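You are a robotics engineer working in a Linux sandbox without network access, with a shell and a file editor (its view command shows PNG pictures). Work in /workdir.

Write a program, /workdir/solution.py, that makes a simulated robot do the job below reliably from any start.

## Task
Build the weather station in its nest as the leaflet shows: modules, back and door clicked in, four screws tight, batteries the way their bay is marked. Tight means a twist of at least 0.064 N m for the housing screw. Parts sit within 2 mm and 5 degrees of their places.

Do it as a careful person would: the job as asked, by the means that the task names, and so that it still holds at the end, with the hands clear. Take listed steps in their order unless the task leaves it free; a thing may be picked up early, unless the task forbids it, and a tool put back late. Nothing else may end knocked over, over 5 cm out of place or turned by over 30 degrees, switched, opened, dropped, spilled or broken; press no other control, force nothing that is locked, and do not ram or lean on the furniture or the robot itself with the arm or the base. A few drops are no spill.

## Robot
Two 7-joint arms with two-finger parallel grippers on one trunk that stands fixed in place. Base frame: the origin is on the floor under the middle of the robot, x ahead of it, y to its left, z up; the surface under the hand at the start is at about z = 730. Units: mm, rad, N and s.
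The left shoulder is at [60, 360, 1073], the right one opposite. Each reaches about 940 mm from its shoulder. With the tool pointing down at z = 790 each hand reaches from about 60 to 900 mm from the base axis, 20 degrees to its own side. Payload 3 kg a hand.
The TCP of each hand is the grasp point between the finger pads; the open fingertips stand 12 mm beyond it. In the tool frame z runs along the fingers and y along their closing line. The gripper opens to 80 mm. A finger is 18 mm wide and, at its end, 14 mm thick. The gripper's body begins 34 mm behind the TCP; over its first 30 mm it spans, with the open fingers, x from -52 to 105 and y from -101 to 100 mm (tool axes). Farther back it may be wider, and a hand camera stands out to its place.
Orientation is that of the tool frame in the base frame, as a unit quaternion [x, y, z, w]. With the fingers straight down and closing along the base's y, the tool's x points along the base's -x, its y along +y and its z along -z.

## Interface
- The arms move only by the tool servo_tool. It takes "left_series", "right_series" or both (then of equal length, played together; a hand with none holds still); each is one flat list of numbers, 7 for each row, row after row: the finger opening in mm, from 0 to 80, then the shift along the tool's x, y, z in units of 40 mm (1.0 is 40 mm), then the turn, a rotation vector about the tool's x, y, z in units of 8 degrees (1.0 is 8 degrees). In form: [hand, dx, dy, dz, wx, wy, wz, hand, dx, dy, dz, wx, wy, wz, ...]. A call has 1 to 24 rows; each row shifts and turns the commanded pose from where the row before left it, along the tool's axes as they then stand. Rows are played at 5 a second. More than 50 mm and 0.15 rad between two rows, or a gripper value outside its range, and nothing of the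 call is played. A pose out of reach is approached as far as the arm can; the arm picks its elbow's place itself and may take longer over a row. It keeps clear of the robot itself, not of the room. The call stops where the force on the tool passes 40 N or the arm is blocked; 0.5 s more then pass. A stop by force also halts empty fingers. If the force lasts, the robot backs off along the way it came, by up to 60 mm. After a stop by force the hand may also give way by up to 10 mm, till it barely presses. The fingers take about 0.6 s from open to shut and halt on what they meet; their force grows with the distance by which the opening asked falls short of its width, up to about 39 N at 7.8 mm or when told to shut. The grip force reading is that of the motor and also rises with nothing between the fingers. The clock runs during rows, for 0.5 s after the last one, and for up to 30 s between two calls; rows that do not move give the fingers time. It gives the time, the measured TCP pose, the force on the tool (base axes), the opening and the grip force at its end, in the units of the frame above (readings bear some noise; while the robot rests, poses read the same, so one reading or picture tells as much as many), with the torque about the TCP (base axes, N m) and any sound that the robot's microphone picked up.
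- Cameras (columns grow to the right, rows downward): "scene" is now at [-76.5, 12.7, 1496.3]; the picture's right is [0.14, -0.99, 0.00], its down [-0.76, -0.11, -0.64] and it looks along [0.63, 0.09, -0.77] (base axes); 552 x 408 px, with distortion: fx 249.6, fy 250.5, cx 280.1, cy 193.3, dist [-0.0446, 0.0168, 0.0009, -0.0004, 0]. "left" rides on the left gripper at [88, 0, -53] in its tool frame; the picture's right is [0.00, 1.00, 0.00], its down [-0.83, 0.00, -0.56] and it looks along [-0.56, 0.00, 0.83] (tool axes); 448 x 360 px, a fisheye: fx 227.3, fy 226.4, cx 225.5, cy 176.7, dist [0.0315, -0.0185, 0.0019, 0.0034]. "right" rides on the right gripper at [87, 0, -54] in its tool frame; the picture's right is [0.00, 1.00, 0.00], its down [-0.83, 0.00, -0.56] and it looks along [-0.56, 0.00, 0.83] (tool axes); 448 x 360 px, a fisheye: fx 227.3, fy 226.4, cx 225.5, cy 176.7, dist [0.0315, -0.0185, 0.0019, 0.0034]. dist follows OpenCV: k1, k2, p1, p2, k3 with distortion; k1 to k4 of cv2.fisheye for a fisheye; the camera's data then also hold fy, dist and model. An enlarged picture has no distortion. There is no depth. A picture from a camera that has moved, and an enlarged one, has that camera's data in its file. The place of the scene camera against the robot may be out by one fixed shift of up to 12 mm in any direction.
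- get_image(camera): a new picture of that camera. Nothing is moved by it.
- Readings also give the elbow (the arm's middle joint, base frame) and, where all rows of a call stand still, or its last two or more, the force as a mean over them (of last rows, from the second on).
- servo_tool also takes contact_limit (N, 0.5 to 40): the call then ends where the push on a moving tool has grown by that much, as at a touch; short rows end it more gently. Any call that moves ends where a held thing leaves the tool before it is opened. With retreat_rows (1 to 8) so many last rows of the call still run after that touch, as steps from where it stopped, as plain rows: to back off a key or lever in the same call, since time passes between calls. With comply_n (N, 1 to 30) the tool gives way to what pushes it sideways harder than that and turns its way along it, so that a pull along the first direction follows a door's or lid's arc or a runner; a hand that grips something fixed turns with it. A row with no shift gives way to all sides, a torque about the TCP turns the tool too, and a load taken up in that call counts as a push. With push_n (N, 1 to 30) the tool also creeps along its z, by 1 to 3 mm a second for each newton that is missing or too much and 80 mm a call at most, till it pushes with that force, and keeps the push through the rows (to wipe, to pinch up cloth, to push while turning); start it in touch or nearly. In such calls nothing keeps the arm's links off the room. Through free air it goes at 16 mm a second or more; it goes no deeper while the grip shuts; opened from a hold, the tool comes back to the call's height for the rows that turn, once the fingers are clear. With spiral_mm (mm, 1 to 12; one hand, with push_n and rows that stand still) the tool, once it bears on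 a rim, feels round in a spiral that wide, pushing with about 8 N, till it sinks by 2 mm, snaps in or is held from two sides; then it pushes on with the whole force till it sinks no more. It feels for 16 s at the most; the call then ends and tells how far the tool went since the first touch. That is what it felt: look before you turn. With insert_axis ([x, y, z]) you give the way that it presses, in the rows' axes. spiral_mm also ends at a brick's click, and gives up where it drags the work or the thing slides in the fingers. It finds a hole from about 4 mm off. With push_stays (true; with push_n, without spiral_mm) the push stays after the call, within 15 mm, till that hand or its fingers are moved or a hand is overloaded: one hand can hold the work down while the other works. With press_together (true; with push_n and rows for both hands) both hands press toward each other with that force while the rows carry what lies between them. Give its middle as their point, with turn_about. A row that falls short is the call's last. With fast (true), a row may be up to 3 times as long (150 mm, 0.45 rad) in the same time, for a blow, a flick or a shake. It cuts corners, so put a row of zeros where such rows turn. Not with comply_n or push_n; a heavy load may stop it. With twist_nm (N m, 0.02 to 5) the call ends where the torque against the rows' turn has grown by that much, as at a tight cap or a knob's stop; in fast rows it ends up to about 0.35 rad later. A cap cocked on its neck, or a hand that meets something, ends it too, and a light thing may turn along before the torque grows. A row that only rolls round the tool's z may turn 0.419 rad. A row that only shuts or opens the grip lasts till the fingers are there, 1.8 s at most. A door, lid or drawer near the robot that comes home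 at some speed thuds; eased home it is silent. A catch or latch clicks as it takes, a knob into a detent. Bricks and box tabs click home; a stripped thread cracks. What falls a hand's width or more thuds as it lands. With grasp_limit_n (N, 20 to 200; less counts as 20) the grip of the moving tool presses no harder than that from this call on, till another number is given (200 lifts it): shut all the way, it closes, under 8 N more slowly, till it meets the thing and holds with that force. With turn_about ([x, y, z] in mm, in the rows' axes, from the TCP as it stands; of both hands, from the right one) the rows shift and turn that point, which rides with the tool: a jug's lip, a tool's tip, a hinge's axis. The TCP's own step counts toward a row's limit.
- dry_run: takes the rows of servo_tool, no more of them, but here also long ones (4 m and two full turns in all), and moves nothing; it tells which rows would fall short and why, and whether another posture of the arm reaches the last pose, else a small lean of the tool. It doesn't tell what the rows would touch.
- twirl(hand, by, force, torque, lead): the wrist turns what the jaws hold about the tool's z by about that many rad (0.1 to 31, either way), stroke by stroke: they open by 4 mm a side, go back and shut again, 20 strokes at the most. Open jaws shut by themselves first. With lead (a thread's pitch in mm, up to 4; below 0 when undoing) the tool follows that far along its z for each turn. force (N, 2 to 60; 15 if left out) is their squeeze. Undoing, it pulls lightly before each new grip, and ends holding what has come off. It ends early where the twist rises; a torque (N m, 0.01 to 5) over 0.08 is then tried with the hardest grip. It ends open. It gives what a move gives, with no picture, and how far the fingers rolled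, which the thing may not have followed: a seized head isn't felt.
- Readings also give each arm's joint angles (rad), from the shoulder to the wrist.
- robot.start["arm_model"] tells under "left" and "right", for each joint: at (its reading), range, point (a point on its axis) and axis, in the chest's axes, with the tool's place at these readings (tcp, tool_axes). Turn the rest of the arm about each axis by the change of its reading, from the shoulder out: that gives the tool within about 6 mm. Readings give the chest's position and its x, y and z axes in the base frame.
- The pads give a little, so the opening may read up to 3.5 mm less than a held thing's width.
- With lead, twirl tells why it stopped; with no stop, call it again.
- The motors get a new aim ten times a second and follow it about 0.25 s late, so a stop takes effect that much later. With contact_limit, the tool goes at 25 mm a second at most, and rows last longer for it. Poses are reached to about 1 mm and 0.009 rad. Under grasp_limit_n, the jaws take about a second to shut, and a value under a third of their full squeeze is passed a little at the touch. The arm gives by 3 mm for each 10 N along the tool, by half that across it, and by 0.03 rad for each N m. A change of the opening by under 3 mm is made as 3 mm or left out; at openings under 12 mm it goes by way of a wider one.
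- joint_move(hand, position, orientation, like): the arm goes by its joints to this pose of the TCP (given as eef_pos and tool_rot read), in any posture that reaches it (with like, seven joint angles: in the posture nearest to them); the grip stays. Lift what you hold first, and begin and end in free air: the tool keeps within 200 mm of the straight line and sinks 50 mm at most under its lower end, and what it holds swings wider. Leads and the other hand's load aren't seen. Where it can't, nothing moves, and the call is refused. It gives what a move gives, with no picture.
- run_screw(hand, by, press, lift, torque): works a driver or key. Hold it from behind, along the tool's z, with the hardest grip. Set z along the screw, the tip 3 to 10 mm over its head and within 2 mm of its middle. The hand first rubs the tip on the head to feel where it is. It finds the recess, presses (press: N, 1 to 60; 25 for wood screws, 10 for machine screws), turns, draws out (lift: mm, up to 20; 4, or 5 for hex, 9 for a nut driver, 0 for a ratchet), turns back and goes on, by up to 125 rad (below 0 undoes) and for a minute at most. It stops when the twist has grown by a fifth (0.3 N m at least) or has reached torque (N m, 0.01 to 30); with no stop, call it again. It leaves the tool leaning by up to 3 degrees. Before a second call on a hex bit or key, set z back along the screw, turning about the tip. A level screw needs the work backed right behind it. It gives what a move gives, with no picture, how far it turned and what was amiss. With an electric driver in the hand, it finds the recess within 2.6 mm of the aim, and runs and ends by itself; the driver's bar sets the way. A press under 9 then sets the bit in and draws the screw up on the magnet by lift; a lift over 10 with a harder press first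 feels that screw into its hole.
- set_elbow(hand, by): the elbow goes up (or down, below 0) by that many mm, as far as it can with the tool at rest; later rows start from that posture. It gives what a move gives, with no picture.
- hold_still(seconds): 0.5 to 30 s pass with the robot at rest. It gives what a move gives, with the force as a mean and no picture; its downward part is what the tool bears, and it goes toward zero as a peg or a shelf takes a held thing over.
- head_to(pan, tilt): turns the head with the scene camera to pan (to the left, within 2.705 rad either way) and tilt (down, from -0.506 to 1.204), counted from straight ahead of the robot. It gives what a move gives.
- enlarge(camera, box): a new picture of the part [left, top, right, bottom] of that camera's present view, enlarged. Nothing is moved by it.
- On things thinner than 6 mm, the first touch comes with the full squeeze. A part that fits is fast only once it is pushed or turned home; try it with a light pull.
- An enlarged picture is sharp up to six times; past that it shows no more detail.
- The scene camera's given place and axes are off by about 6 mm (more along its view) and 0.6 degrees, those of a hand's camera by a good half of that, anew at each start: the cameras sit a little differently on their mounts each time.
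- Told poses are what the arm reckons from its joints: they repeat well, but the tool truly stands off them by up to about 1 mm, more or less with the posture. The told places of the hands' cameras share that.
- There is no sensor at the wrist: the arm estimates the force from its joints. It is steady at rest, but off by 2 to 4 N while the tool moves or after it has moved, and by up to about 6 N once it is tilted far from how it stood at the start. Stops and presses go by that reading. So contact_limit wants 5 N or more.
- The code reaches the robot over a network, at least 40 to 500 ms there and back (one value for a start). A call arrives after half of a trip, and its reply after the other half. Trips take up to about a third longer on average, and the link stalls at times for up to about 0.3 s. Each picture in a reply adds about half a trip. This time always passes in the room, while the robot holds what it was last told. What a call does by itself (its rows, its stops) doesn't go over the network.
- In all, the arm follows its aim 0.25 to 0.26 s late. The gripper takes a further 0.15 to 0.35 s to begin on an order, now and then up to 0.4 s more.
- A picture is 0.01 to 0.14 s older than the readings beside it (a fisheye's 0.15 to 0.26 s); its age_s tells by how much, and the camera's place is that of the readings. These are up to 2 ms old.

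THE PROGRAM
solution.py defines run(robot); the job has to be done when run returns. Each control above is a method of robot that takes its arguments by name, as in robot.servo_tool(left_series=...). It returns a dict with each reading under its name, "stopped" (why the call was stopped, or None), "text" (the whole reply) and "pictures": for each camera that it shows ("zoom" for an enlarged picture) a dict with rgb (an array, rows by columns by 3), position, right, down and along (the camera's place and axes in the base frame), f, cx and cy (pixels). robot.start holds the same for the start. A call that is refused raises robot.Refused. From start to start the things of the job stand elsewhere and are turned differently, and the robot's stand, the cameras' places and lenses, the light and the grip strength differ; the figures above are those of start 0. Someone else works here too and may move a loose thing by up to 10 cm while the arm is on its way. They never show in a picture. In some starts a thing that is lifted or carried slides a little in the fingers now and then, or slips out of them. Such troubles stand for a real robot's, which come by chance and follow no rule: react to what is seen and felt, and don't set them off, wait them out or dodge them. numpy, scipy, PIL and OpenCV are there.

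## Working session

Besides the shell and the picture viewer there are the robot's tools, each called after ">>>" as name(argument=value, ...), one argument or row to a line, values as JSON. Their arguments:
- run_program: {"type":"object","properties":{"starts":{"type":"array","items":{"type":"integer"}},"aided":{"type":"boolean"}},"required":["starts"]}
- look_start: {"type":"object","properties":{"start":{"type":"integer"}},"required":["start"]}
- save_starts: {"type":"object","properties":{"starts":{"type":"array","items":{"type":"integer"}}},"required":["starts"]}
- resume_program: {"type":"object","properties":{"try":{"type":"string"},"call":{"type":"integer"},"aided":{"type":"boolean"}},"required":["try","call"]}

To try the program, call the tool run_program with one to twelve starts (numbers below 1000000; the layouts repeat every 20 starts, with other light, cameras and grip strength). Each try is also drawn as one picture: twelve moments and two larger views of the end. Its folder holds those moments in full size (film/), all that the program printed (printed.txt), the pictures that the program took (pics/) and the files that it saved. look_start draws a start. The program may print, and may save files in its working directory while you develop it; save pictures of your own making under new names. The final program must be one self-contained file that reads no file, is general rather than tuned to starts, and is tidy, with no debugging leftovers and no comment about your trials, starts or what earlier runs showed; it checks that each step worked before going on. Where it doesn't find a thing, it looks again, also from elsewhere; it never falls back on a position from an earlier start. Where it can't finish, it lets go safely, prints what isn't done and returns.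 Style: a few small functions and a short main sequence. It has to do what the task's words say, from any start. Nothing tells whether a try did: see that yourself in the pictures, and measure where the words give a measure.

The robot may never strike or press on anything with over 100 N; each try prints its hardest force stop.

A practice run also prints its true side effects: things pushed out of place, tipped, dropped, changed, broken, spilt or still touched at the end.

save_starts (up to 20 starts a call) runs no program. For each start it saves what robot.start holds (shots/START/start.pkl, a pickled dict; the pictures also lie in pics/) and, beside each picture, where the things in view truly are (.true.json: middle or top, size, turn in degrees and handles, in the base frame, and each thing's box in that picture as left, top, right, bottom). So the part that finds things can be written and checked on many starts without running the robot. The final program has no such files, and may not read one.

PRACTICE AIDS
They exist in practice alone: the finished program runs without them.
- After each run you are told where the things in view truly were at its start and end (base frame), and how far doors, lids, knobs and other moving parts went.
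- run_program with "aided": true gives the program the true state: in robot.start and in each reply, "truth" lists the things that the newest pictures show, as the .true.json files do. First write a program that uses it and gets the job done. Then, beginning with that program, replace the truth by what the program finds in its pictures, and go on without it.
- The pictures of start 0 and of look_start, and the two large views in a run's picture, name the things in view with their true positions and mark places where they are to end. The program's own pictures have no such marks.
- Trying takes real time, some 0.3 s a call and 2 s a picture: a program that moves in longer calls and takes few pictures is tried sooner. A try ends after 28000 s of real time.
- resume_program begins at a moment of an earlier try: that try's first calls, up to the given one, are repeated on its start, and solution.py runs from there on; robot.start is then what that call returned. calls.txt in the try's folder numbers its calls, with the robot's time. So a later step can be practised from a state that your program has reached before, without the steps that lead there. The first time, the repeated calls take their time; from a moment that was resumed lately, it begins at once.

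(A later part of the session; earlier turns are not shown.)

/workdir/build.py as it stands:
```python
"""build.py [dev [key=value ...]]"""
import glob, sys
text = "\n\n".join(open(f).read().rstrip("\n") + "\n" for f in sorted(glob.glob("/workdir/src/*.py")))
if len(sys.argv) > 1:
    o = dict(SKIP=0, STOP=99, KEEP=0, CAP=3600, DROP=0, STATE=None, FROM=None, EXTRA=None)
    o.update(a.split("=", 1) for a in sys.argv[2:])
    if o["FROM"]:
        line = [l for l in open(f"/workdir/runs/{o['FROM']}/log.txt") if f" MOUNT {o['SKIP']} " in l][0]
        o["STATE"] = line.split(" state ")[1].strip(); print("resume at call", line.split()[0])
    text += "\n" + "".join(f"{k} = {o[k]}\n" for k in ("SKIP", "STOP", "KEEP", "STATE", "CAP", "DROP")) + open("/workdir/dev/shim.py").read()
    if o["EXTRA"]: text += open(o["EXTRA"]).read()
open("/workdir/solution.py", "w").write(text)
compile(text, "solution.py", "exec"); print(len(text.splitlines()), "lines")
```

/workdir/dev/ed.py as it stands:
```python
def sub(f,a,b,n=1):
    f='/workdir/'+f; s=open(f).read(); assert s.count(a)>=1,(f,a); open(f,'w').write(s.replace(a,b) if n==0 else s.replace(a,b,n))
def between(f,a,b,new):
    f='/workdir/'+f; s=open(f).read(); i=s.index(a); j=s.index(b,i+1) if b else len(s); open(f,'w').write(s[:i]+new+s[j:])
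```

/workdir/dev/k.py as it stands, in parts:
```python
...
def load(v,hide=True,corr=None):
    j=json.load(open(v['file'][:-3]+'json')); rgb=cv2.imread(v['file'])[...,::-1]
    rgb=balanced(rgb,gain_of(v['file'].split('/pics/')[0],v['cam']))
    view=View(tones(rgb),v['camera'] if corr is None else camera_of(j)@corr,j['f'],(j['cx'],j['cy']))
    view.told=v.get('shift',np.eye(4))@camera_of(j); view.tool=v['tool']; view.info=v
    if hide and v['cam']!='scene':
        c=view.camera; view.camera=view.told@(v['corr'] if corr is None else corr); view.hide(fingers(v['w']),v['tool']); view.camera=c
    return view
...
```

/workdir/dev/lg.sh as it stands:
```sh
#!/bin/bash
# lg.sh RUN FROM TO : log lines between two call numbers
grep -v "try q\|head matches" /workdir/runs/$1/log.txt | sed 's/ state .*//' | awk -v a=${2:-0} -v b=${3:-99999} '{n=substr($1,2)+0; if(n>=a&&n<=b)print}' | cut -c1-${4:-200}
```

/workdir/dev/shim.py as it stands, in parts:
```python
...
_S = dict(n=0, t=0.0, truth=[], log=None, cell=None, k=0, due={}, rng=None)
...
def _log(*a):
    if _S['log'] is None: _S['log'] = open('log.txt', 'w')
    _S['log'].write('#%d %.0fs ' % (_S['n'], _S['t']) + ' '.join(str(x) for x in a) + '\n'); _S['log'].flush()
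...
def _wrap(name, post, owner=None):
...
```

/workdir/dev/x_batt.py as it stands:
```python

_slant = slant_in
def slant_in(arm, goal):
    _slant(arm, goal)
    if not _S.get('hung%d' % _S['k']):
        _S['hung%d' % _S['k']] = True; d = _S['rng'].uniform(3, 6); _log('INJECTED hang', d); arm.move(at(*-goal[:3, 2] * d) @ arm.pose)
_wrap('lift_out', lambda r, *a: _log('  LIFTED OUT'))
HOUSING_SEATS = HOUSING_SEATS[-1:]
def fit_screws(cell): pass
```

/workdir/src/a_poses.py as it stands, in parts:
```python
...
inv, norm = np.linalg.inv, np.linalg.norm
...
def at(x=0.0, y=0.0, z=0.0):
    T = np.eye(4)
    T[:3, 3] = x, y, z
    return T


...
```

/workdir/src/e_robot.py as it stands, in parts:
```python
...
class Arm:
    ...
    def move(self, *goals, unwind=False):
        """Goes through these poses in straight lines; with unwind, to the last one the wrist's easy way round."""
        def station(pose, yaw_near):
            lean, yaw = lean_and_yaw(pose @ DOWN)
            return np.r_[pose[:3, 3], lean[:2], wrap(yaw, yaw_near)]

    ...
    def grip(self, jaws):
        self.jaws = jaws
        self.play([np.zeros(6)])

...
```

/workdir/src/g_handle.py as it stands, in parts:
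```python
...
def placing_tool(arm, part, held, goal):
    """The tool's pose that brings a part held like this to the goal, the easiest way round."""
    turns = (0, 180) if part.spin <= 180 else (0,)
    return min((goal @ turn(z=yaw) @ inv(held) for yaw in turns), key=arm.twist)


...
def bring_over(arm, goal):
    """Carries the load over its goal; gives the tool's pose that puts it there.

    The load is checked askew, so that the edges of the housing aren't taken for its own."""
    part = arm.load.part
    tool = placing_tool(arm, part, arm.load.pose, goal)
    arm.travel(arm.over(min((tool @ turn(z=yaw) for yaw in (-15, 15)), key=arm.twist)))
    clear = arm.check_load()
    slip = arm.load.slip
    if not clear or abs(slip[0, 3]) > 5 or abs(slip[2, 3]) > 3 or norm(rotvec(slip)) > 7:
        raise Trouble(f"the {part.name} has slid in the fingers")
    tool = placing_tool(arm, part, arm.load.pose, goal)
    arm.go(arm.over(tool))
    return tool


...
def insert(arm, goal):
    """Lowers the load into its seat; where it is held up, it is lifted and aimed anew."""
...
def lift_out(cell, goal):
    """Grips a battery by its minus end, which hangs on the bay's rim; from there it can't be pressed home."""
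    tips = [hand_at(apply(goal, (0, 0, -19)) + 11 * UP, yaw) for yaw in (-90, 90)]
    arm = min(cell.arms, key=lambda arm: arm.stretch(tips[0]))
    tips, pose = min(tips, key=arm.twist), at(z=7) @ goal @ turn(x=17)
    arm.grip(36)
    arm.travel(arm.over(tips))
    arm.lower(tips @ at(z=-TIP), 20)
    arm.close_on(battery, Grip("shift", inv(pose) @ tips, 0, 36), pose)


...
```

```bash
cd /workdir && python3 - <<'E'
import sys; sys.path.insert(0,'dev')
from ed import *
g='src/g_handle.py'
sub(g,"    arm.grip(36)\n","    arm.grip(64)\n")
sub(g,"inv(pose) @ tips, 0, 36)","inv(pose) @ tips, 0, 64)")
sub(g,'''    The load is checked askew, so that the edges of the housing aren't taken for its own."""
    part = arm.load.part
    tool = placing_tool(arm, part, arm.load.pose, goal)
''','''    The load is checked askew, so that the edges of the housing aren't taken for its own; the door, which has
    the back's colour, in front of the station."""
    part = arm.load.part
    tool = at(x=-75 * (part is door)) @ placing_tool(arm, part, arm.load.pose, goal)
''')
E
python3 build.py dev CAP=1200 EXTRA=dev/x_batt.py; dev/lg.sh 069_start521 82 138 170 | head -30
```

```text
1860 lines
#82 134s level -0.061471810145576455
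#82 134s MOUNT 0 back
#95 150s   hand matches 0.46[717. 355.] 0.20[717. 319.] 0.11[700. 457.] 0.08[802. 270.]
#103 164s   identify left BACK s0.46 q0.08 [719.2 360.  738.6] lean[-0.3 -4.1] yaw1.3 TRUE d=[37.3 24.1  0.6] yaw-88.0 tilt0
#111 181s   identify left BACK s0.20 q0.06 [721.  317.2 737.8] lean[-1.2 -7.8] yaw0.5 TRUE d=[ 38.4 -18.5  -0.3] yaw-88.0 tilt0
#119 198s   identify left BACK s0.11 q0.12 [685.2 451.7 745.5] lean[ 3.  25.9] yaw-174.9 TRUE d=[  9.5 115.1   6.2] yaw-88.0 tilt0
#121 207s   hand matches 0.21[678. 369.] 0.16[673. 466.] 0.11[689. 606.] 0.06[642. 369.]
#129 220s   identify left BACK s0.21 q0.14 [686.2 367.3 728.8] lean[  0.9 -16.8] yaw1.6 TRUE d=[ 1.7 31.2 -9.7] yaw-88.0 tilt0
#138 237s   identify left BACK s0.16 q0.13 [676.4 464.3 736. ] lean[-1.9  1.1] yaw-178.8 TRUE d=[ -4.4 128.7  -2. ] yaw-88.0 tilt0
```

```bash
cd /workdir && cat > dev/x_misplace.py <<'E'

_slant, _insert, _fasten = slant_in, insert, fasten
def _chance(p):
    return _S['rng'].random() < p
def slant_in(arm, goal):
    _slant(arm, goal)
    if _chance(.35) and not _S.get('hung%d' % _S['k']):
        _S['hung%d' % _S['k']] = True; d = _S['rng'].uniform(3, 5); _log('INJECTED hang', d); arm.move(at(*-goal[:3, 2] * d) @ arm.pose)
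def insert(arm, goal):
    _insert(arm, goal)
    if arm.load.part in (glass, backlight) and _chance(.3):
        d = _S['rng'].uniform(-1, 1, 2) * (3, 5); _log('INJECTED shift', d); arm.move(at(*d, 0) @ arm.pose)
_wrap('lift_out', lambda r, *a: _log('  LIFTED OUT'))
E
python3 build.py dev CAP=4500 EXTRA=dev/x_misplace.py; awk 'length>120' src/*.py
```

```text
1864 lines
```

>>> run_program(
  starts=[600,601,603,604,605,606,607,609,610,613,617,618],
  aided=true,
)

```text
start 600: the program ran to its end; ended at 2735 s after 1838 calls; force stops 0; side effects: none; picture: runs/070_start600/film.png
truly, at the start (base frame, mm): display glass middle [466.0, 350.0, 747.0], turned -90.0 degrees; backlight panel middle [550.0, 350.0, 747.0], turned -90.0 degrees; speaker middle [563.0, -278.0, 745.0], turned -109.0 degrees; main board middle [668.0, -195.0, 752.0], turned -90.0 degrees; key block middle [606.0, -220.0, 749.0], turned 24.0 degrees; radio module middle [673.0, -63.0, 745.0], turned -158.0 degrees; pressure module middle [626.0, -79.0, 744.0], turned 35.0 degrees; station back housing middle [668.0, 355.0, 750.0], turned -90.0 degrees; housing screw middle [468.0, 201.0, 750.0], turned -90.0 degrees; housing screw middle [461.0, -21.0, 741.0], turned 53.0 degrees; housing screw middle [472.0, 28.0, 741.0], turned 149.0 degrees; housing screw middle [484.0, -34.0, 741.0], turned 178.0 degrees; battery door middle [483.0, -160.0, 749.0], turned -90.0 degrees; black and copper battery middle [477.0, -90.0, 745.0], turned 123.0 degrees; black and copper battery middle [619.0, -320.0, 745.0], turned 78.0 degrees; cover rest middle [483.0, -160.0, 742.0], turned -90.0 degrees
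truly, at the end (base frame, mm): display glass middle [569.0, 91.0, 750.0], turned -91.0 degrees; backlight panel middle [569.0, 91.0, 753.0], turned -91.0 degrees; speaker middle [568.0, -21.0, 756.0], turned -166.0 degrees; main board middle [569.0, 73.0, 763.0], turned -91.0 degrees; key block middle [569.0, 74.0, 770.0], turned 89.0 degrees; radio module middle [569.0, 45.0, 766.0], turned -91.0 degrees; pressure module middle [568.0, 17.0, 765.0], turned -1.0 degrees; station back housing middle [569.0, 75.0, 768.0], turned -91.0 degrees; housing screw middle [553.0, 182.0, 776.0], turned -111.0 degrees; housing screw middle [596.0, -21.0, 776.0], turned 11.0 degrees; housing screw middle [532.0, -23.0, 776.0], turned 40.0 degrees; housing screw middle [589.0, 181.0, 776.0], turned -54.0 degrees; battery door middle [570.0, 142.0, 781.0], turned -91.0 degrees; black and copper battery middle [561.0, 142.0, 770.0], turned -91.0 degrees; black and copper battery middle [579.0, 142.0, 771.0], turned -91.0 degrees; glass rest middle [508.0, 350.0, 742.0], turned -90.0 degrees
#831 k9 Trying again: the station is not where it was.
#1187 k12 Trying again: the station is not where it was.
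#1474 k13 Trying again: the battery is not fast in its seat.
#1648 k15 Trying again: the station is not where it was.
#1659 k15 Trying again: the station is not where it was.
#1670 k15 Trying again: the station is not where it was.
#1681 k15 Trying again: the station is not where it was.
#1692 k15 Trying again: the station is not where it was.
#1704 k15 Trying again: the station is not where it was.
#1715 k15 Trying again: the station is not where it was.
#1726 k15 Trying again: the station is not where it was.
#1737 k15 Trying again: the station is not where it was.
#1749 k15 Trying again: the station is not where it was.
#1760 k15 Trying again: the station is not where it was.
#1771 k15 Trying again: the station is not where it was.
#1782 k15 Trying again: the station is not where it was.
#1793 k15 Trying again: the station is not where it was.
#1805 k15 Trying again: the station is not where it was.
#1816 k15 Trying again: the station is not where it was.
#1827 k15 Trying again: the station is not where it was.
#1838 k15 Trying again: the station is not where it was.
#1838 k15 Stopped, because it went wrong again and again. Not done: centring it.
#1838 k15 real 3064 s, cpu 134 s, sim 2734 s

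start 601: the program ran to its end; ended at 2255 s after 1530 calls; force stops 1, the hardest at 40 N; side effects: none; picture: runs/070_start601/film.png
truly, at the start (base frame, mm): display glass middle [516.0, 350.0, 747.0], turned -90.0 degrees; backlight panel middle [600.0, 350.0, 747.0], turned -90.0 degrees; speaker middle [590.0, -265.0, 745.0], turned 125.0 degrees; main board middle [718.0, -195.0, 752.0], turned -90.0 degrees; key block middle [623.0, -225.0, 749.0], turned -90.0 degrees; radio module middle [516.0, -68.0, 745.0], turned 117.0 degrees; pressure module middle [794.0, -195.0, 737.0], turned 163.0 degrees; station back housing middle [718.0, 355.0, 750.0], turned -90.0 degrees; housing screw middle [533.0, -6.0, 741.0], turned -132.0 degrees; battery door middle [533.0, -160.0, 749.0], turned -90.0 degrees; black and copper battery middle [603.0, -329.0, 745.0], turned 155.0 degrees; black and copper battery middle [725.0, -62.0, 745.0], turned 65.0 degrees; glass rest middle [558.0, 350.0, 742.0], turned -90.0 degrees; screw rack middle [518.0, 150.0, 743.0], turned 0.0 degrees; cover rest middle [533.0, -160.0, 742.0], turned -90.0 degrees; battery cradle middle [523.0, -265.0, 742.0], turned -90.0 degrees
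truly, at the end (base frame, mm): display glass middle [618.0, 90.0, 750.0], turned -90.0 degrees; backlight panel middle [618.0, 90.0, 753.0], turned -90.0 degrees; speaker middle [619.0, -22.0, 756.0], turned 70.0 degrees; main board middle [618.0, 72.0, 763.0], turned -90.0 degrees; key block middle [618.0, 73.0, 770.0], turned -90.0 degrees; radio module middle [618.0, 44.0, 766.0], turned -90.0 degrees; pressure module middle [618.0, 16.0, 765.0], turned 90.0 degrees; station back housing middle [619.0, 75.0, 768.0], turned -90.0 degrees; housing screw middle [636.0, 181.0, 776.0], turned -119.0 degrees; housing screw middle [600.0, 181.0, 776.0], turned -45.0 degrees; battery door middle [618.0, 142.0, 781.0], turned -90.0 degrees; black and copper battery middle [609.0, 142.0, 770.0], turned -90.0 degrees; black and copper battery middle [627.0, 142.0, 770.0], turned -90.0 degrees; glass rest middle [558.0, 350.0, 742.0], turned -90.0 degrees; battery cradle middle [523.0, -265.0, 742.0], turned -90.0 degrees; shield roof middle [695.0, 548.0, 738.0], turned -90.0 degrees
#1069 k11 Trying again: the fingers have no room at the screw.
#1439 k13 Trying again: the battery was not gripped.
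#1529 k15 The weather station is built.
#1530 k15 real 2216 s, cpu 118 s, sim 2255 s

start 603: the program ran to its end; ended at 2246 s after 1577 calls; force stops 0; side effects: none; picture: runs/070_start603/film.png
truly, at the start (base frame, mm): display glass middle [516.0, 200.0, 747.0], turned -90.0 degrees; backlight panel middle [600.0, 200.0, 747.0], turned -90.0 degrees; speaker middle [638.0, -434.0, 745.0], turned -113.0 degrees; main board middle [718.0, -345.0, 752.0], turned -90.0 degrees; key block middle [592.0, -415.0, 749.0], turned -157.0 degrees; radio module middle [733.0, -68.0, 745.0], turned 61.0 degrees; pressure module middle [443.0, -310.0, 744.0], turned -33.0 degrees; station back housing middle [718.0, 205.0, 750.0], turned -90.0 degrees; battery door middle [533.0, -310.0, 749.0], turned -90.0 degrees; black and copper battery middle [504.0, -482.0, 745.0], turned 176.0 degrees; black and copper battery middle [581.0, -304.0, 745.0], turned -76.0 degrees; screw rack middle [518.0, 0.0, 743.0], turned 0.0 degrees; battery cradle middle [523.0, -415.0, 742.0], turned -90.0 degrees; cover rest middle [533.0, -310.0, 742.0], turned -90.0 degrees; glass rest middle [558.0, 200.0, 742.0], turned -90.0 degrees; station front housing middle [618.0, -75.0, 761.0], turned -90.0 degrees
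truly, at the end (base frame, mm): display glass middle [618.0, -61.0, 750.0], turned -90.0 degrees; backlight panel middle [618.0, -61.0, 753.0], turned -90.0 degrees; speaker middle [618.0, -173.0, 756.0], turned 170.0 degrees; main board middle [618.0, -79.0, 763.0], turned -90.0 degrees; key block middle [618.0, -78.0, 770.0], turned -91.0 degrees; radio module middle [618.0, -107.0, 766.0], turned -91.0 degrees; pressure module middle [618.0, -135.0, 765.0], turned 90.0 degrees; station back housing middle [618.0, -76.0, 768.0], turned -90.0 degrees; housing screw middle [636.0, 30.0, 776.0], turned -168.0 degrees; housing screw middle [600.0, 30.0, 776.0], turned -174.0 degrees; battery door middle [618.0, -9.0, 781.0], turned -90.0 degrees; black and copper battery middle [609.0, -9.0, 770.0], turned -90.0 degrees; black and copper battery middle [627.0, -9.0, 770.0], turned -90.0 degrees; battery cradle middle [523.0, -415.0, 742.0], turned -90.0 degrees; cover rest middle [533.0, -310.0, 742.0], turned -90.0 degrees; blue plug middle [674.0, -550.0, 736.0], turned 0.0 degrees
#134 k0 Trying again: the left hand was stopped: stopped in row 4 (left hand): the held thing left the tool; the commanded pose is now the measured one.
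#1344 k12 Trying again: the battery is not fast in its seat.
#1576 k15 The weather station is built.
#1577 k15 real 2266 s, cpu 108 s, sim 2246 s

start 604: the program ran to its end; ended at 2741 s after 1817 calls; force stops 1, the hardest at 40 N; side effects: none; picture: runs/070_start604/film.png
truly, at the start (base frame, mm): display glass middle [566.0, 250.0, 747.0], turned -90.0 degrees; backlight panel middle [650.0, 250.0, 747.0], turned -90.0 degrees; speaker middle [673.0, -385.0, 745.0], turned -90.0 degrees; main board middle [768.0, -295.0, 752.0], turned -90.0 degrees; key block middle [644.0, -337.0, 749.0], turned -179.0 degrees; radio module middle [799.0, -1.0, 745.0], turned -24.0 degrees; pressure module middle [781.0, -404.0, 744.0], turned 37.0 degrees; station back housing middle [768.0, 255.0, 750.0], turned -90.0 degrees; housing screw middle [575.0, -119.0, 741.0], turned 160.0 degrees; housing screw middle [556.0, -33.0, 741.0], turned -139.0 degrees; housing screw middle [571.0, -85.0, 741.0], turned 108.0 degrees; housing screw middle [554.0, -55.0, 741.0], turned 147.0 degrees; battery door middle [583.0, -260.0, 749.0], turned -90.0 degrees; black and copper battery middle [706.0, -259.0, 745.0], turned 107.0 degrees; black and copper battery middle [584.0, -423.0, 745.0], turned 148.0 degrees; glass rest middle [608.0, 250.0, 742.0], turned -90.0 degrees
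truly, at the end (base frame, mm): display glass middle [668.0, -11.0, 750.0], turned -90.0 degrees; backlight panel middle [668.0, -11.0, 753.0], turned -91.0 degrees; speaker middle [667.0, -124.0, 756.0], turned 176.0 degrees; main board middle [667.0, -29.0, 763.0], turned -90.0 degrees; key block middle [667.0, -29.0, 770.0], turned -90.0 degrees; radio module middle [667.0, -57.0, 766.0], turned -91.0 degrees; pressure module middle [667.0, -85.0, 765.0], turned 0.0 degrees; station back housing middle [668.0, -26.0, 768.0], turned -90.0 degrees; housing screw middle [696.0, -122.0, 776.0], turned 161.0 degrees; housing screw middle [686.0, 80.0, 776.0], turned -45.0 degrees; housing screw middle [640.0, -122.0, 776.0], turned 119.0 degrees; housing screw middle [650.0, 80.0, 776.0], turned -59.0 degrees; battery door middle [668.0, 41.0, 781.0], turned -90.0 degrees; black and copper battery middle [677.0, 41.0, 770.0], turned -90.0 degrees; black and copper battery middle [659.0, 41.0, 771.0], turned -91.0 degrees; battery cradle middle [573.0, -365.0, 742.0], turned -90.0 degrees
#1624 k13 Trying again: the battery is not fast in its seat.
#1816 k15 The weather station is built.
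#1817 k15 real 2627 s, cpu 125 s, sim 2741 s

start 605: the program ran to its end; ended at 2622 s after 1793 calls; force stops 0; side effects: none; picture: runs/070_start605/film.png
truly, at the start (base frame, mm): display glass middle [566.0, 200.0, 747.0], turned -90.0 degrees; backlight panel middle [650.0, 200.0, 747.0], turned -90.0 degrees; speaker middle [701.0, -419.0, 745.0], turned 100.0 degrees; main board middle [768.0, -345.0, 752.0], turned -90.0 degrees; key block middle [673.0, -375.0, 749.0], turned -90.0 degrees; radio module middle [806.0, -80.0, 745.0], turned -81.0 degrees; pressure module middle [630.0, -497.0, 736.0], turned -70.0 degrees; station back housing middle [830.0, 264.0, 748.0], turned 176.0 degrees; battery door middle [583.0, -310.0, 749.0], turned -90.0 degrees; black and copper battery middle [633.0, -320.0, 745.0], turned -115.0 degrees; black and copper battery middle [524.0, -315.0, 745.0], turned 122.0 degrees; battery cradle middle [573.0, -415.0, 742.0], turned -90.0 degrees; cover rest middle [583.0, -310.0, 742.0], turned -90.0 degrees; screw rack middle [568.0, 0.0, 743.0], turned 0.0 degrees; glass rest middle [608.0, 200.0, 742.0], turned -90.0 degrees; cross screwdriver middle [518.0, -160.0, 753.0], turned -90.0 degrees
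truly, at the end (base frame, mm): display glass middle [669.0, -60.0, 750.0], turned -90.0 degrees; backlight panel middle [668.0, -60.0, 753.0], turned -90.0 degrees; speaker middle [668.0, -172.0, 756.0], turned 10.0 degrees; main board middle [668.0, -78.0, 763.0], turned -90.0 degrees; key block middle [669.0, -77.0, 770.0], turned -91.0 degrees; radio module middle [668.0, -106.0, 766.0], turned -90.0 degrees; pressure module middle [668.0, -134.0, 765.0], turned -90.0 degrees; station back housing middle [668.0, -76.0, 768.0], turned -90.0 degrees; housing screw middle [686.0, 30.0, 776.0], turned -56.0 degrees; housing screw middle [650.0, 30.0, 776.0], turned 108.0 degrees; battery door middle [668.0, -9.0, 781.0], turned -90.0 degrees; black and copper battery middle [677.0, -9.0, 770.0], turned -91.0 degrees; black and copper battery middle [659.0, -9.0, 770.0], turned -91.0 degrees; battery cradle middle [573.0, -415.0, 742.0], turned -90.0 degrees; cover rest middle [583.0, -310.0, 742.0], turned -90.0 degrees; blue plug middle [724.0, -550.0, 736.0], turned 0.0 degrees
#1120 k10 Trying again: the right hand was stopped: stopped in row 14 (left hand): the held thing left the tool; the commanded pose is now the measured one.
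#1792 k15 The weather station is built.
#1793 k15 real 2494 s, cpu 143 s, sim 2622 s

start 606: the program ran to its end; ended at 3308 s after 1900 calls; force stops 1, the hardest at 40 N; side effects: none; picture: runs/070_start606/film.png
truly, at the start (base frame, mm): display glass middle [516.0, 250.0, 747.0], turned -90.0 degrees; backlight panel middle [600.0, 250.0, 747.0], turned -90.0 degrees; speaker middle [646.0, -362.0, 745.0], turned 107.0 degrees; main board middle [718.0, -295.0, 752.0], turned -90.0 degrees; key block middle [602.0, -357.0, 749.0], turned -32.0 degrees; radio module middle [785.0, -270.0, 743.0], turned 140.0 degrees; pressure module middle [430.0, -394.0, 744.0], turned 147.0 degrees; station back housing middle [718.0, 255.0, 750.0], turned -90.0 degrees; battery door middle [533.0, -260.0, 749.0], turned -90.0 degrees; black and copper battery middle [734.0, -152.0, 745.0], turned -158.0 degrees; black and copper battery middle [577.0, -465.0, 737.0], turned 128.0 degrees; screw rack middle [518.0, 50.0, 743.0], turned 0.0 degrees; cross screwdriver middle [468.0, -110.0, 753.0], turned -90.0 degrees; station front housing middle [618.0, -25.0, 761.0], turned -90.0 degrees; light blue kit board middle [598.0, -25.0, 734.0], turned -90.0 degrees; assembly nest middle [618.0, -25.0, 746.0], turned -90.0 degrees
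truly, at the end (base frame, mm): display glass middle [618.0, -10.0, 750.0], turned -90.0 degrees; backlight panel middle [618.0, -10.0, 753.0], turned -90.0 degrees; speaker middle [618.0, -122.0, 756.0], turned 10.0 degrees; main board middle [618.0, -28.0, 763.0], turned -90.0 degrees; key block middle [618.0, -27.0, 770.0], turned 90.0 degrees; radio module middle [618.0, -56.0, 766.0], turned -90.0 degrees; pressure module middle [618.0, -84.0, 765.0], turned -90.0 degrees; station back housing middle [618.0, -25.0, 768.0], turned -90.0 degrees; housing screw middle [636.0, 81.0, 776.0], turned -82.0 degrees; housing screw middle [600.0, 81.0, 776.0], turned 136.0 degrees; battery door middle [618.0, 42.0, 781.0], turned -89.0 degrees; black and copper battery middle [609.0, 42.0, 770.0], turned -90.0 degrees; black and copper battery middle [627.0, 42.0, 770.0], turned -90.0 degrees; battery cradle middle [523.0, -365.0, 742.0], turned -90.0 degrees; blue plug middle [674.0, -500.0, 736.0], turned 0.0 degrees; cover rest middle [533.0, -260.0, 742.0], turned -90.0 degrees
#80 k0 Trying again: the right hand was stopped: stopped in row 2 (right hand): the force on the tool passed its limit at 40 N (the readings are from after the stop); the commanded pose is now the measured one.
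#533 k4 Trying again: the key block has slid in the fingers.
#676 k5 Trying again: the radio module has slid in the fingers.
#983 k8 Trying again: the fingers have no room at the screw.
#1659 k12 Trying again: the battery is not fast in its seat.
#1899 k15 The weather station is built.
#1900 k15 real 2994 s, cpu 159 s, sim 3308 s

start 607: the program ran to its end; ended at 2852 s after 1893 calls; force stops 0; side effects: none; picture: runs/070_start607/film.png
truly, at the start (base frame, mm): display glass middle [516.0, 350.0, 747.0], turned -90.0 degrees; backlight panel middle [600.0, 350.0, 747.0], turned -90.0 degrees; speaker middle [623.0, -285.0, 745.0], turned -90.0 degrees; main board middle [718.0, -195.0, 752.0], turned -90.0 degrees; key block middle [623.0, -225.0, 749.0], turned -90.0 degrees; radio module middle [762.0, 93.0, 745.0], turned -33.0 degrees; pressure module middle [772.0, -27.0, 744.0], turned 145.0 degrees; station back housing middle [718.0, 355.0, 750.0], turned -90.0 degrees; housing screw middle [534.0, 15.0, 741.0], turned -140.0 degrees; housing screw middle [514.0, 59.0, 741.0], turned -99.0 degrees; housing screw middle [506.0, 11.0, 741.0], turned 174.0 degrees; housing screw middle [543.0, 142.0, 741.0], turned 167.0 degrees; battery door middle [533.0, -160.0, 749.0], turned -90.0 degrees; black and copper battery middle [455.0, -287.0, 745.0], turned 121.0 degrees; black and copper battery middle [445.0, -218.0, 745.0], turned 9.0 degrees; battery cradle middle [523.0, -265.0, 742.0], turned -90.0 degrees
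truly, at the end (base frame, mm): display glass middle [617.0, 90.0, 750.0], turned -90.0 degrees; backlight panel middle [617.0, 91.0, 753.0], turned -90.0 degrees; speaker middle [617.0, -22.0, 756.0], turned -131.0 degrees; main board middle [618.0, 73.0, 763.0], turned -90.0 degrees; key block middle [617.0, 74.0, 770.0], turned -90.0 degrees; radio module middle [617.0, 45.0, 766.0], turned -90.0 degrees; pressure module middle [617.0, 17.0, 765.0], turned 180.0 degrees; station back housing middle [618.0, 75.0, 768.0], turned -90.0 degrees; housing screw middle [600.0, 181.0, 776.0], turned -48.0 degrees; housing screw middle [636.0, 181.0, 776.0], turned -89.0 degrees; battery door middle [618.0, 142.0, 781.0], turned -90.0 degrees; black and copper battery middle [608.0, 142.0, 771.0], turned -90.0 degrees; black and copper battery middle [627.0, 142.0, 770.0], turned -90.0 degrees; glass rest middle [558.0, 350.0, 742.0], turned -90.0 degrees; battery cradle middle [523.0, -265.0, 742.0], turned -90.0 degrees; shield roof middle [695.0, 548.0, 738.0], turned -90.0 degrees
#707 k7 Trying again: the left hand was stopped: stopped in row 12 (left hand): the held thing left the tool; the commanded pose is now the measured one.
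#1451 k12 Trying again: the screwdriver has slid in the fingers.
#1660 k12 Trying again: the battery is not fast in its seat.
#1892 k15 The weather station is built.
#1893 k15 real 2763 s, cpu 160 s, sim 2852 s

start 609: the program ran to its end; ended at 3028 s after 1759 calls; force stops 0; side effects: none; picture: runs/070_start609/film.png
truly, at the start (base frame, mm): display glass middle [466.0, 200.0, 747.0], turned -90.0 degrees; backlight panel middle [550.0, 200.0, 747.0], turned -90.0 degrees; speaker middle [590.0, -437.0, 745.0], turned 44.0 degrees; main board middle [668.0, -345.0, 752.0], turned -90.0 degrees; key block middle [573.0, -375.0, 749.0], turned -90.0 degrees; radio module middle [639.0, -243.0, 745.0], turned 51.0 degrees; pressure module middle [702.0, -70.0, 744.0], turned -157.0 degrees; station back housing middle [668.0, 205.0, 750.0], turned -90.0 degrees; housing screw middle [468.0, 51.0, 750.0], turned -90.0 degrees; housing screw middle [470.0, -82.0, 741.0], turned -68.0 degrees; housing screw middle [479.0, -137.0, 741.0], turned -100.0 degrees; housing screw middle [495.0, -57.0, 741.0], turned -118.0 degrees; battery door middle [483.0, -310.0, 749.0], turned -90.0 degrees; black and copper battery middle [417.0, -324.0, 745.0], turned 68.0 degrees; black and copper battery middle [411.0, -402.0, 745.0], turned -148.0 degrees; glass rest middle [508.0, 200.0, 742.0], turned -90.0 degrees
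truly, at the end (base frame, mm): display glass middle [568.0, -60.0, 750.0], turned -90.0 degrees; backlight panel middle [568.0, -60.0, 753.0], turned -90.0 degrees; speaker middle [568.0, -171.0, 756.0], turned -37.0 degrees; main board middle [568.0, -77.0, 763.0], turned -90.0 degrees; key block middle [567.0, -76.0, 770.0], turned -90.0 degrees; radio module middle [568.0, -105.0, 766.0], turned -89.0 degrees; pressure module middle [568.0, -133.0, 765.0], turned -90.0 degrees; station back housing middle [568.0, -74.0, 768.0], turned -90.0 degrees; housing screw middle [586.0, 32.0, 776.0], turned -80.0 degrees; housing screw middle [596.0, -170.0, 776.0], turned -80.0 degrees; housing screw middle [540.0, -170.0, 776.0], turned -114.0 degrees; housing screw middle [550.0, 32.0, 776.0], turned 70.0 degrees; battery door middle [568.0, -7.0, 781.0], turned -90.0 degrees; battery cradle middle [473.0, -415.0, 742.0], turned -90.0 degrees; cover rest middle [483.0, -310.0, 742.0], turned -90.0 degrees; blue plug middle [624.0, -550.0, 736.0], turned 0.0 degrees
#761 k8 Trying again: the fingers have no room at the screw.
#884 k9 Trying again: the fingers have no room at the screw.
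#911 k9 Trying again: the fingers have no room at the screw.
#941 k9 Trying again: the fingers have no room at the screw.
#968 k9 Trying again: the fingers have no room at the screw.
#993 k9 Trying again: the fingers have no room at the screw.
#1611 k13 Trying again: the battery is not fast in its seat.
#1758 k15 The weather station is built.
#1759 k15 real 2711 s, cpu 126 s, sim 3028 s

start 610: the program ran to its end; ended at 2225 s after 1426 calls; force stops 0; side effects: none; picture: runs/070_start610/film.png
truly, at the start (base frame, mm): display glass middle [516.0, 200.0, 747.0], turned -90.0 degrees; backlight panel middle [600.0, 200.0, 747.0], turned -90.0 degrees; speaker middle [638.0, -421.0, 745.0], turned 41.0 degrees; main board middle [718.0, -345.0, 752.0], turned -90.0 degrees; key block middle [623.0, -375.0, 749.0], turned -90.0 degrees; radio module middle [640.0, -478.0, 745.0], turned 89.0 degrees; pressure module middle [735.0, -178.0, 744.0], turned -56.0 degrees; station back housing middle [718.0, 205.0, 750.0], turned -90.0 degrees; housing screw middle [529.0, -196.0, 741.0], turned -114.0 degrees; housing screw middle [518.0, -17.0, 750.0], turned -90.0 degrees; housing screw middle [539.0, -103.0, 741.0], turned -126.0 degrees; battery door middle [533.0, -310.0, 749.0], turned -90.0 degrees; black and copper battery middle [455.0, -294.0, 745.0], turned 8.0 degrees; black and copper battery middle [583.0, -474.0, 745.0], turned 163.0 degrees; glass rest middle [558.0, 200.0, 742.0], turned -90.0 degrees; battery cradle middle [523.0, -415.0, 742.0], turned -90.0 degrees
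truly, at the end (base frame, mm): display glass middle [618.0, -59.0, 750.0], turned -90.0 degrees; backlight panel middle [618.0, -59.0, 753.0], turned -90.0 degrees; speaker middle [619.0, -171.0, 756.0], turned -2.0 degrees; main board middle [618.0, -77.0, 763.0], turned -90.0 degrees; key block middle [618.0, -76.0, 770.0], turned -91.0 degrees; radio module middle [619.0, -105.0, 766.0], turned -89.0 degrees; pressure module middle [619.0, -133.0, 765.0], turned 0.0 degrees; station back housing middle [618.0, -75.0, 768.0], turned -90.0 degrees; housing screw middle [636.0, 31.0, 776.0], turned -105.0 degrees; housing screw middle [647.0, -171.0, 776.0], turned -100.0 degrees; housing screw middle [600.0, 31.0, 776.0], turned -106.0 degrees; housing screw middle [591.0, -171.0, 776.0], turned -47.0 degrees; battery door middle [618.0, -8.0, 781.0], turned -90.0 degrees; black and copper battery middle [627.0, -8.0, 770.0], turned -90.0 degrees; black and copper battery middle [609.0, -8.0, 770.0], turned -88.0 degrees; battery cradle middle [523.0, -415.0, 742.0], turned -90.0 degrees
#1425 k15 The weather station is built.
#1426 k15 real 2290 s, cpu 116 s, sim 2225 s

start 613: the program ran to its end; ended at 2200 s after 1488 calls; force stops 0; side effects: none; picture: runs/070_start613/film.png
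truly, at the start (base frame, mm): display glass middle [466.0, 400.0, 747.0], turned -90.0 degrees; backlight panel middle [550.0, 400.0, 747.0], turned -90.0 degrees; speaker middle [564.0, -251.0, 745.0], turned 79.0 degrees; main board middle [668.0, -145.0, 752.0], turned -90.0 degrees; key block middle [547.0, -175.0, 749.0], turned 135.0 degrees; radio module middle [519.0, -297.0, 742.0], turned 132.0 degrees; pressure module middle [396.0, -207.0, 744.0], turned 173.0 degrees; station back housing middle [668.0, 405.0, 750.0], turned -90.0 degrees; housing screw middle [484.0, 103.0, 741.0], turned -123.0 degrees; housing screw middle [477.0, 59.0, 741.0], turned -79.0 degrees; housing screw middle [468.0, 149.0, 750.0], turned -90.0 degrees; battery door middle [483.0, -110.0, 749.0], turned -90.0 degrees; black and copper battery middle [415.0, -147.0, 745.0], turned 102.0 degrees; black and copper battery middle [594.0, -126.0, 745.0], turned 161.0 degrees; blue plug middle [624.0, -350.0, 736.0], turned 0.0 degrees; circuit board rest middle [668.0, -145.0, 742.0], turned -90.0 degrees
truly, at the end (base frame, mm): display glass middle [568.0, 140.0, 750.0], turned -90.0 degrees; backlight panel middle [568.0, 140.0, 753.0], turned -90.0 degrees; speaker middle [567.0, 28.0, 756.0], turned 16.0 degrees; main board middle [567.0, 122.0, 763.0], turned -90.0 degrees; key block middle [567.0, 123.0, 770.0], turned 90.0 degrees; radio module middle [567.0, 94.0, 766.0], turned -90.0 degrees; pressure module middle [567.0, 66.0, 765.0], turned -180.0 degrees; station back housing middle [568.0, 125.0, 768.0], turned -90.0 degrees; housing screw middle [585.0, 231.0, 776.0], turned -164.0 degrees; housing screw middle [549.0, 231.0, 776.0], turned -54.0 degrees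; housing screw middle [596.0, 29.0, 776.0], turned -112.0 degrees; battery door middle [567.0, 192.0, 781.0], turned -90.0 degrees; black and copper battery middle [577.0, 192.0, 771.0], turned -90.0 degrees; black and copper battery middle [558.0, 192.0, 770.0], turned -89.0 degrees; glass rest middle [508.0, 400.0, 742.0], turned -90.0 degrees; shield roof middle [645.0, 598.0, 738.0], turned -90.0 degrees
#1124 k12 Trying again: the screwdriver has slid in the fingers.
#1487 k15 The weather station is built.
#1488 k15 real 2174 s, cpu 113 s, sim 2200 s

start 617: the program ran to its end; ended at 2948 s after 2041 calls; force stops 0; side effects: none; picture: runs/070_start617/film.png
truly, at the start (base frame, mm): display glass middle [516.0, 400.0, 747.0], turned -90.0 degrees; backlight panel middle [600.0, 400.0, 747.0], turned -90.0 degrees; speaker middle [623.0, -235.0, 745.0], turned -90.0 degrees; main board middle [718.0, -145.0, 752.0], turned -90.0 degrees; key block middle [603.0, -191.0, 749.0], turned -126.0 degrees; radio module middle [724.0, 158.0, 745.0], turned 54.0 degrees; pressure module middle [547.0, -29.0, 744.0], turned -121.0 degrees; station back housing middle [718.0, 405.0, 750.0], turned -90.0 degrees; housing screw middle [516.0, 54.0, 741.0], turned -67.0 degrees; housing screw middle [544.0, 207.0, 741.0], turned -92.0 degrees; housing screw middle [518.0, 183.0, 750.0], turned -90.0 degrees; housing screw middle [538.0, 59.0, 741.0], turned 81.0 degrees; battery door middle [533.0, -110.0, 749.0], turned -90.0 degrees; black and copper battery middle [466.0, -246.0, 745.0], turned 132.0 degrees; black and copper battery middle [465.0, -142.0, 745.0], turned 109.0 degrees; battery cradle middle [523.0, -215.0, 742.0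], turned -90.0 degrees
truly, at the end (base frame, mm): display glass middle [617.0, 140.0, 750.0], turned -91.0 degrees; backlight panel middle [618.0, 140.0, 753.0], turned -90.0 degrees; speaker middle [617.0, 28.0, 756.0], turned -160.0 degrees; main board middle [617.0, 122.0, 763.0], turned -90.0 degrees; key block middle [617.0, 123.0, 770.0], turned -90.0 degrees; radio module middle [617.0, 94.0, 766.0], turned -90.0 degrees; pressure module middle [617.0, 66.0, 765.0], turned -90.0 degrees; station back housing middle [617.0, 124.0, 768.0], turned -90.0 degrees; housing screw middle [589.0, 29.0, 776.0], turned -99.0 degrees; housing screw middle [636.0, 230.0, 776.0], turned -100.0 degrees; housing screw middle [600.0, 231.0, 776.0], turned -81.0 degrees; battery door middle [617.0, 191.0, 781.0], turned -90.0 degrees; black and copper battery middle [626.0, 191.0, 770.0], turned -91.0 degrees; glass rest middle [558.0, 400.0, 742.0], turned -90.0 degrees; shield roof middle [695.0, 598.0, 738.0], turned -90.0 degrees; battery cradle middle [523.0, -215.0, 742.0], turned -90.0 degrees
#208 k1 Trying again: the left hand was stopped: stopped in row 4 (left hand): the held thing left the tool; the commanded pose is now the measured one.
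#255 k1 Trying again: the left hand was stopped: stopped in row 6 (left hand): the held thing left the tool; the commanded pose is now the measured one.
#1369 k12 Trying again: the screwdriver has slid in the fingers.
#1594 k12 Trying again: the battery has slid in the fingers.
#1890 k15 Trying again: the station is not in the middle of its nest.
#1983 k15 Trying again: the station is not in the middle of its nest.
#2040 k15 The weather station is built.
#2041 k15 real 2682 s, cpu 146 s, sim 2948 s

start 618: the program ran to its end; ended at 3875 s after 2149 calls; force stops 0; side effects: none; picture: runs/070_start618/film.png
truly, at the start (base frame, mm): display glass middle [566.0, 400.0, 747.0], turned -90.0 degrees; backlight panel middle [650.0, 400.0, 747.0], turned -90.0 degrees; speaker middle [664.0, -239.0, 745.0], turned 85.0 degrees; main board middle [768.0, -145.0, 752.0], turned -90.0 degrees; key block middle [673.0, -175.0, 749.0], turned -90.0 degrees; radio module middle [785.0, 50.0, 745.0], turned -94.0 degrees; pressure module middle [702.0, -107.0, 744.0], turned 115.0 degrees; station back housing middle [768.0, 405.0, 750.0], turned -90.0 degrees; housing screw middle [571.0, 33.0, 741.0], turned -129.0 degrees; housing screw middle [568.0, 149.0, 750.0], turned -90.0 degrees; battery door middle [583.0, -110.0, 749.0], turned -90.0 degrees; black and copper battery middle [633.0, -315.0, 737.0], turned 164.0 degrees; black and copper battery middle [558.0, -313.0, 737.0], turned -135.0 degrees; screw rack middle [568.0, 200.0, 743.0], turned 0.0 degrees; glass rest middle [608.0, 400.0, 742.0], turned -90.0 degrees; station front housing middle [668.0, 125.0, 761.0], turned -90.0 degrees
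truly, at the end (base frame, mm): display glass middle [664.0, 142.0, 750.0], turned -88.0 degrees; backlight panel middle [665.0, 142.0, 753.0], turned -88.0 degrees; speaker middle [668.0, 30.0, 756.0], turned 32.0 degrees; main board middle [665.0, 124.0, 763.0], turned -88.0 degrees; key block middle [665.0, 125.0, 770.0], turned -88.0 degrees; radio module middle [666.0, 96.0, 766.0], turned -88.0 degrees; pressure module middle [667.0, 68.0, 765.0], turned -178.0 degrees; station back housing middle [665.0, 127.0, 768.0], turned -88.0 degrees; housing screw middle [640.0, 30.0, 776.0], turned -115.0 degrees; housing screw middle [696.0, 32.0, 776.0], turned -104.0 degrees; battery door middle [583.0, -110.0, 749.0], turned -90.0 degrees; black and copper battery middle [673.0, 194.0, 772.0], turned -88.0 degrees; black and copper battery middle [654.0, 194.0, 770.0], turned -88.0 degrees; glass rest middle [608.0, 400.0, 742.0], turned -90.0 degrees; battery cradle middle [573.0, -215.0, 742.0], turned -90.0 degrees; screw rack middle [568.0, 200.0, 743.0], turned 0.0 degrees
#359 k3 Trying again: the right hand was stopped: stopped in row 2 (right hand): the held thing left the tool; the commanded pose is now the measured one.
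#1340 k12 Trying again: the battery was not gripped.
#1358 k12 Trying again: the battery is not fast in its seat.
#1391 k12 Trying again: the fingers have no room at the battery.
#1421 k12 Trying again: the fingers have no room at the battery.
#1447 k12 Trying again: the fingers have no room at the battery.
#1504 k12 Trying again: the fingers have no room at the battery.
#1535 k12 Trying again: the fingers have no room at the battery.
#1563 k12 Trying again: the fingers have no room at the battery.
#1611 k12 Trying again: the fingers have no room at the battery.
#1641 k12 Trying again: the fingers have no room at the battery.
#1667 k12 Trying again: the fingers have no room at the battery.
#1721 k12 Trying again: the fingers have no room at the battery.
#1745 k12 Trying again: the fingers have no room at the battery.
#1771 k12 Trying again: the fingers have no room at the battery.
#1821 k12 Trying again: the fingers have no room at the battery.
#1850 k12 Trying again: the fingers have no room at the battery.
#1876 k12 Trying again: the fingers have no room at the battery.
#2149 k13 Stopped, because the battery lies where no hand can take it. Not done: the batteries and the door; centring it.
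#2149 k13 real 3556 s, cpu 264 s, sim 3875 s
```

```bash
cd /workdir; dev/lg.sh 070_start600 700 850 200 | grep -v "hand matches" | head -60
```

```text
#700 856s   fit locate BACK q0.61 moved [-0.3 -0.4  0.5] [ 0.  -0.   0.1] [568.5  75.5 756.4] lean[ 0. -0.] yaw0.2 TRUE d=[ 0.5 -0.4  0.4] yaw-90.0 tilt0
#700 856s  TAKE screw pass left pitch 0 placer right twist 50 stretch 446 open 13 cost 0.5 crowd 0.00
#706 868s   fit take SCREW q0.58 moved [-0.1  0.4 -0. ] [ 0.   0.  -4.8] [465.5  33.2 739.7] lean[50.4 62.2] yaw51.0 TRUE d=[0.6 0.3 0.1] yaw-156.0 tilt80
#718 881s   lower left left 0.2 err [0.2 0.1 0.2] [-0.2 -0.2  0.1] [464.1  34.6 750.3] lean[-0.2 -0.2] yaw-39 F [0.1, -0.7, 2.0]
#719 882s   gripped left screw pass w 1.6 slip [0.2 0.  0.2] [-0.   0.3  0. ]
#721 884s   fit check_load SCREW q0.00 moved [0. 0. 0.] [ 0. -0.  0.]
#721 884s     slip [0.2 0.  0.2] [-0.   0.3  0. ] w 1.6 TRUE d=[-0.4  0.1  0.2] yaw-162.0 tilt80
#733 904s   lower right left -0.0 err [ 0.2  0.4 -0.1] [-0.2 -0.  -0.1] [467.9   6.4 955.8] lean[-10.3  -0. ] yaw89 F [-0.6, 0.5, 1.0]
#734 906s   gripped right screw fit w 6.1 slip [ 0.5  0.  -0.1] [-0.  -0.2  0. ]
#739 917s     joint_move left  [379.2, 519.9, 950.2] F [0.3, -0.5, -1.1] T [-0.09, 0.12, 0.24] 
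#741 919s   fit check_load SCREW q0.52 moved [0.2 0.4 1.1] [-0.1  1.3  0. ]
#741 919s     slip [0.6 0.4 1. ] [-0.1  1.1  0. ] w 6.1 TRUE d=[-0.6  0.9 -1.1] yaw89.0 tilt0
#749 929s   lower right left 4.8 err [0.5 0.3 4.8] [ 0.2 -0.   0.2] [541.6 -19.9 800.5] lean[ 1.3 -0.2] yaw90 F [-0.6, -0.1, 5.2]
#754 939s     servo_tool right  [541.7, -21.0, 794.9] F [-0.5, 1.2, 0.6] T [0.09, 0.17, -0.02] heard: pop
#781 997s MOUNT 9 screw
#788 1010s   identify left SCREW s0.16 q0.89 [476.4 -33.2 739.7] lean[10.3 79.4] yaw82.6 TRUE d=[0.2 0.8 0.1] yaw-127.0 tilt80
#790 1016s  TAKE screw shift right pitch 0 placer None twist 60 stretch 461 open 21 cost 2.7 crowd 0.00
#795 1023s   fit take SCREW q0.33 moved [-0.1  0.1 -0. ] [0.  0.  3.6] [476.3 -33.7 739.7] lean[ 5.2 79.9] yaw86.3 TRUE d=[0.1 0.8 0.1] yaw-127.0 tilt80
#807 1037s   lower right left 0.6 err [-0.  -0.1  0.6] [-0.4 -0.3 -0.3] [484.4 -34.9 751.6] lean[-0.4 -0.3] yaw26 F [-0.3, 0.7, 1.0]
#808 1038s   gripped right screw shift w 6.1 slip [-0.   0.   0.7] [ 0.   0.1 -0. ]
#810 1040s   fit check_load SCREW q0.24 moved [ 0.  0. -0.] [ 0.  -0.3 -0.1]
#810 1040s     slip [-0.   0.   0.7] [ 0.   0.1 -0. ] w 6.1 TRUE d=[-0.8  0.3  0.3] yaw-118.0 tilt82
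#817 1049s   lower right left 0.5 err [ 0.1 -0.2  0.5] [-0.3  0.1 -0.2] [ 569.2 -124.7  751.6] lean[-0.2  0. ] yaw70 F [-0.9, 0.6, 3.0]
#825 1063s   identify right SCREW s0.39 q1.50 [465.4 -13.9 739.7] lean[ 61.7 -51.1] yaw-39.7 TRUE d=[-0.6  0.   0.1] yaw109.0 tilt80
#825 1063s   identify right SCREW s0.36 q0.89 [461.9 -16.4 745.7] lean[ 62.5 -49.9] yaw-38.6 TRUE d=[-4.  -2.5  6.1] yaw109.0 tilt80
#825 1063s   identify right SCREW s0.15 q0.70 [456.6 -23.9 754. ] lean[ 89.6 156. ] yaw126.4 TRUE d=[-4.4 -3.9  5. ] yaw109.0 tilt80
#829 1069s   fit locate BACK q0.19 moved [ 4.6  3.4 -2.7] [ 0.2 -0.  -2.9] [573.1  78.9 753.7] lean[ 0.2 -0.1] yaw-2.8 TRUE d=[-1.  -1.1 -3.3] yaw-88.0 tilt0
#831 1074s PRINT Trying again: the station is not where it was.
#831 1074s MOUNT 9 screw
#837 1086s   identify right SCREW s0.00 q1.36 [465.4 -13.9 739.7] lean[ 61.3 -51.6] yaw-40.1 TRUE d=[-0.7  0.1  0.1] yaw109.0 tilt80
#837 1086s   identify right SCREW s0.42 q1.51 [465.4 -13.9 739.7] lean[ 61.2 -51.6] yaw-40.1 TRUE d=[-0.7  0.1  0.1] yaw109.0 tilt80
#837 1086s   identify right SCREW s0.23 q0.79 [457.1 -23.8 754. ] lean[105.  146.1] yaw99.5 TRUE d=[-3.9 -3.8  5. ] yaw109.0 tilt80
#837 1086s   identify right SCREW s0.27 q0.78 [456.4 -24.1 730. ] lean[-0. -0.] yaw9.8 TRUE d=[-4.6 -4.1 -3. ] yaw109.0 tilt80
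#841 1092s   fit locate BACK q0.85 moved [-6.9 -1.9  0.8] [-0.2  0.   2. ] [574.5  80.  757.3] lean[-0.1 -0. ] yaw2.2 TRUE d=[0.5 0.1 0.3] yaw-88.0 tilt0
#841 1092s  TAKE screw pass left pitch 0 placer right twist 43 stretch 478 open 13 cost 0.6 crowd 0.00
#847 1104s   fit take SCREW q0.57 moved [ 0.2 -0.  -0. ] [ 0.  -0.   7.8] [464.7 -13.2 739.7] lean[ 67.6 -42.9] yaw-32.4 TRUE d=[-0.5  0.1  0.1] yaw109.0 tilt80
```

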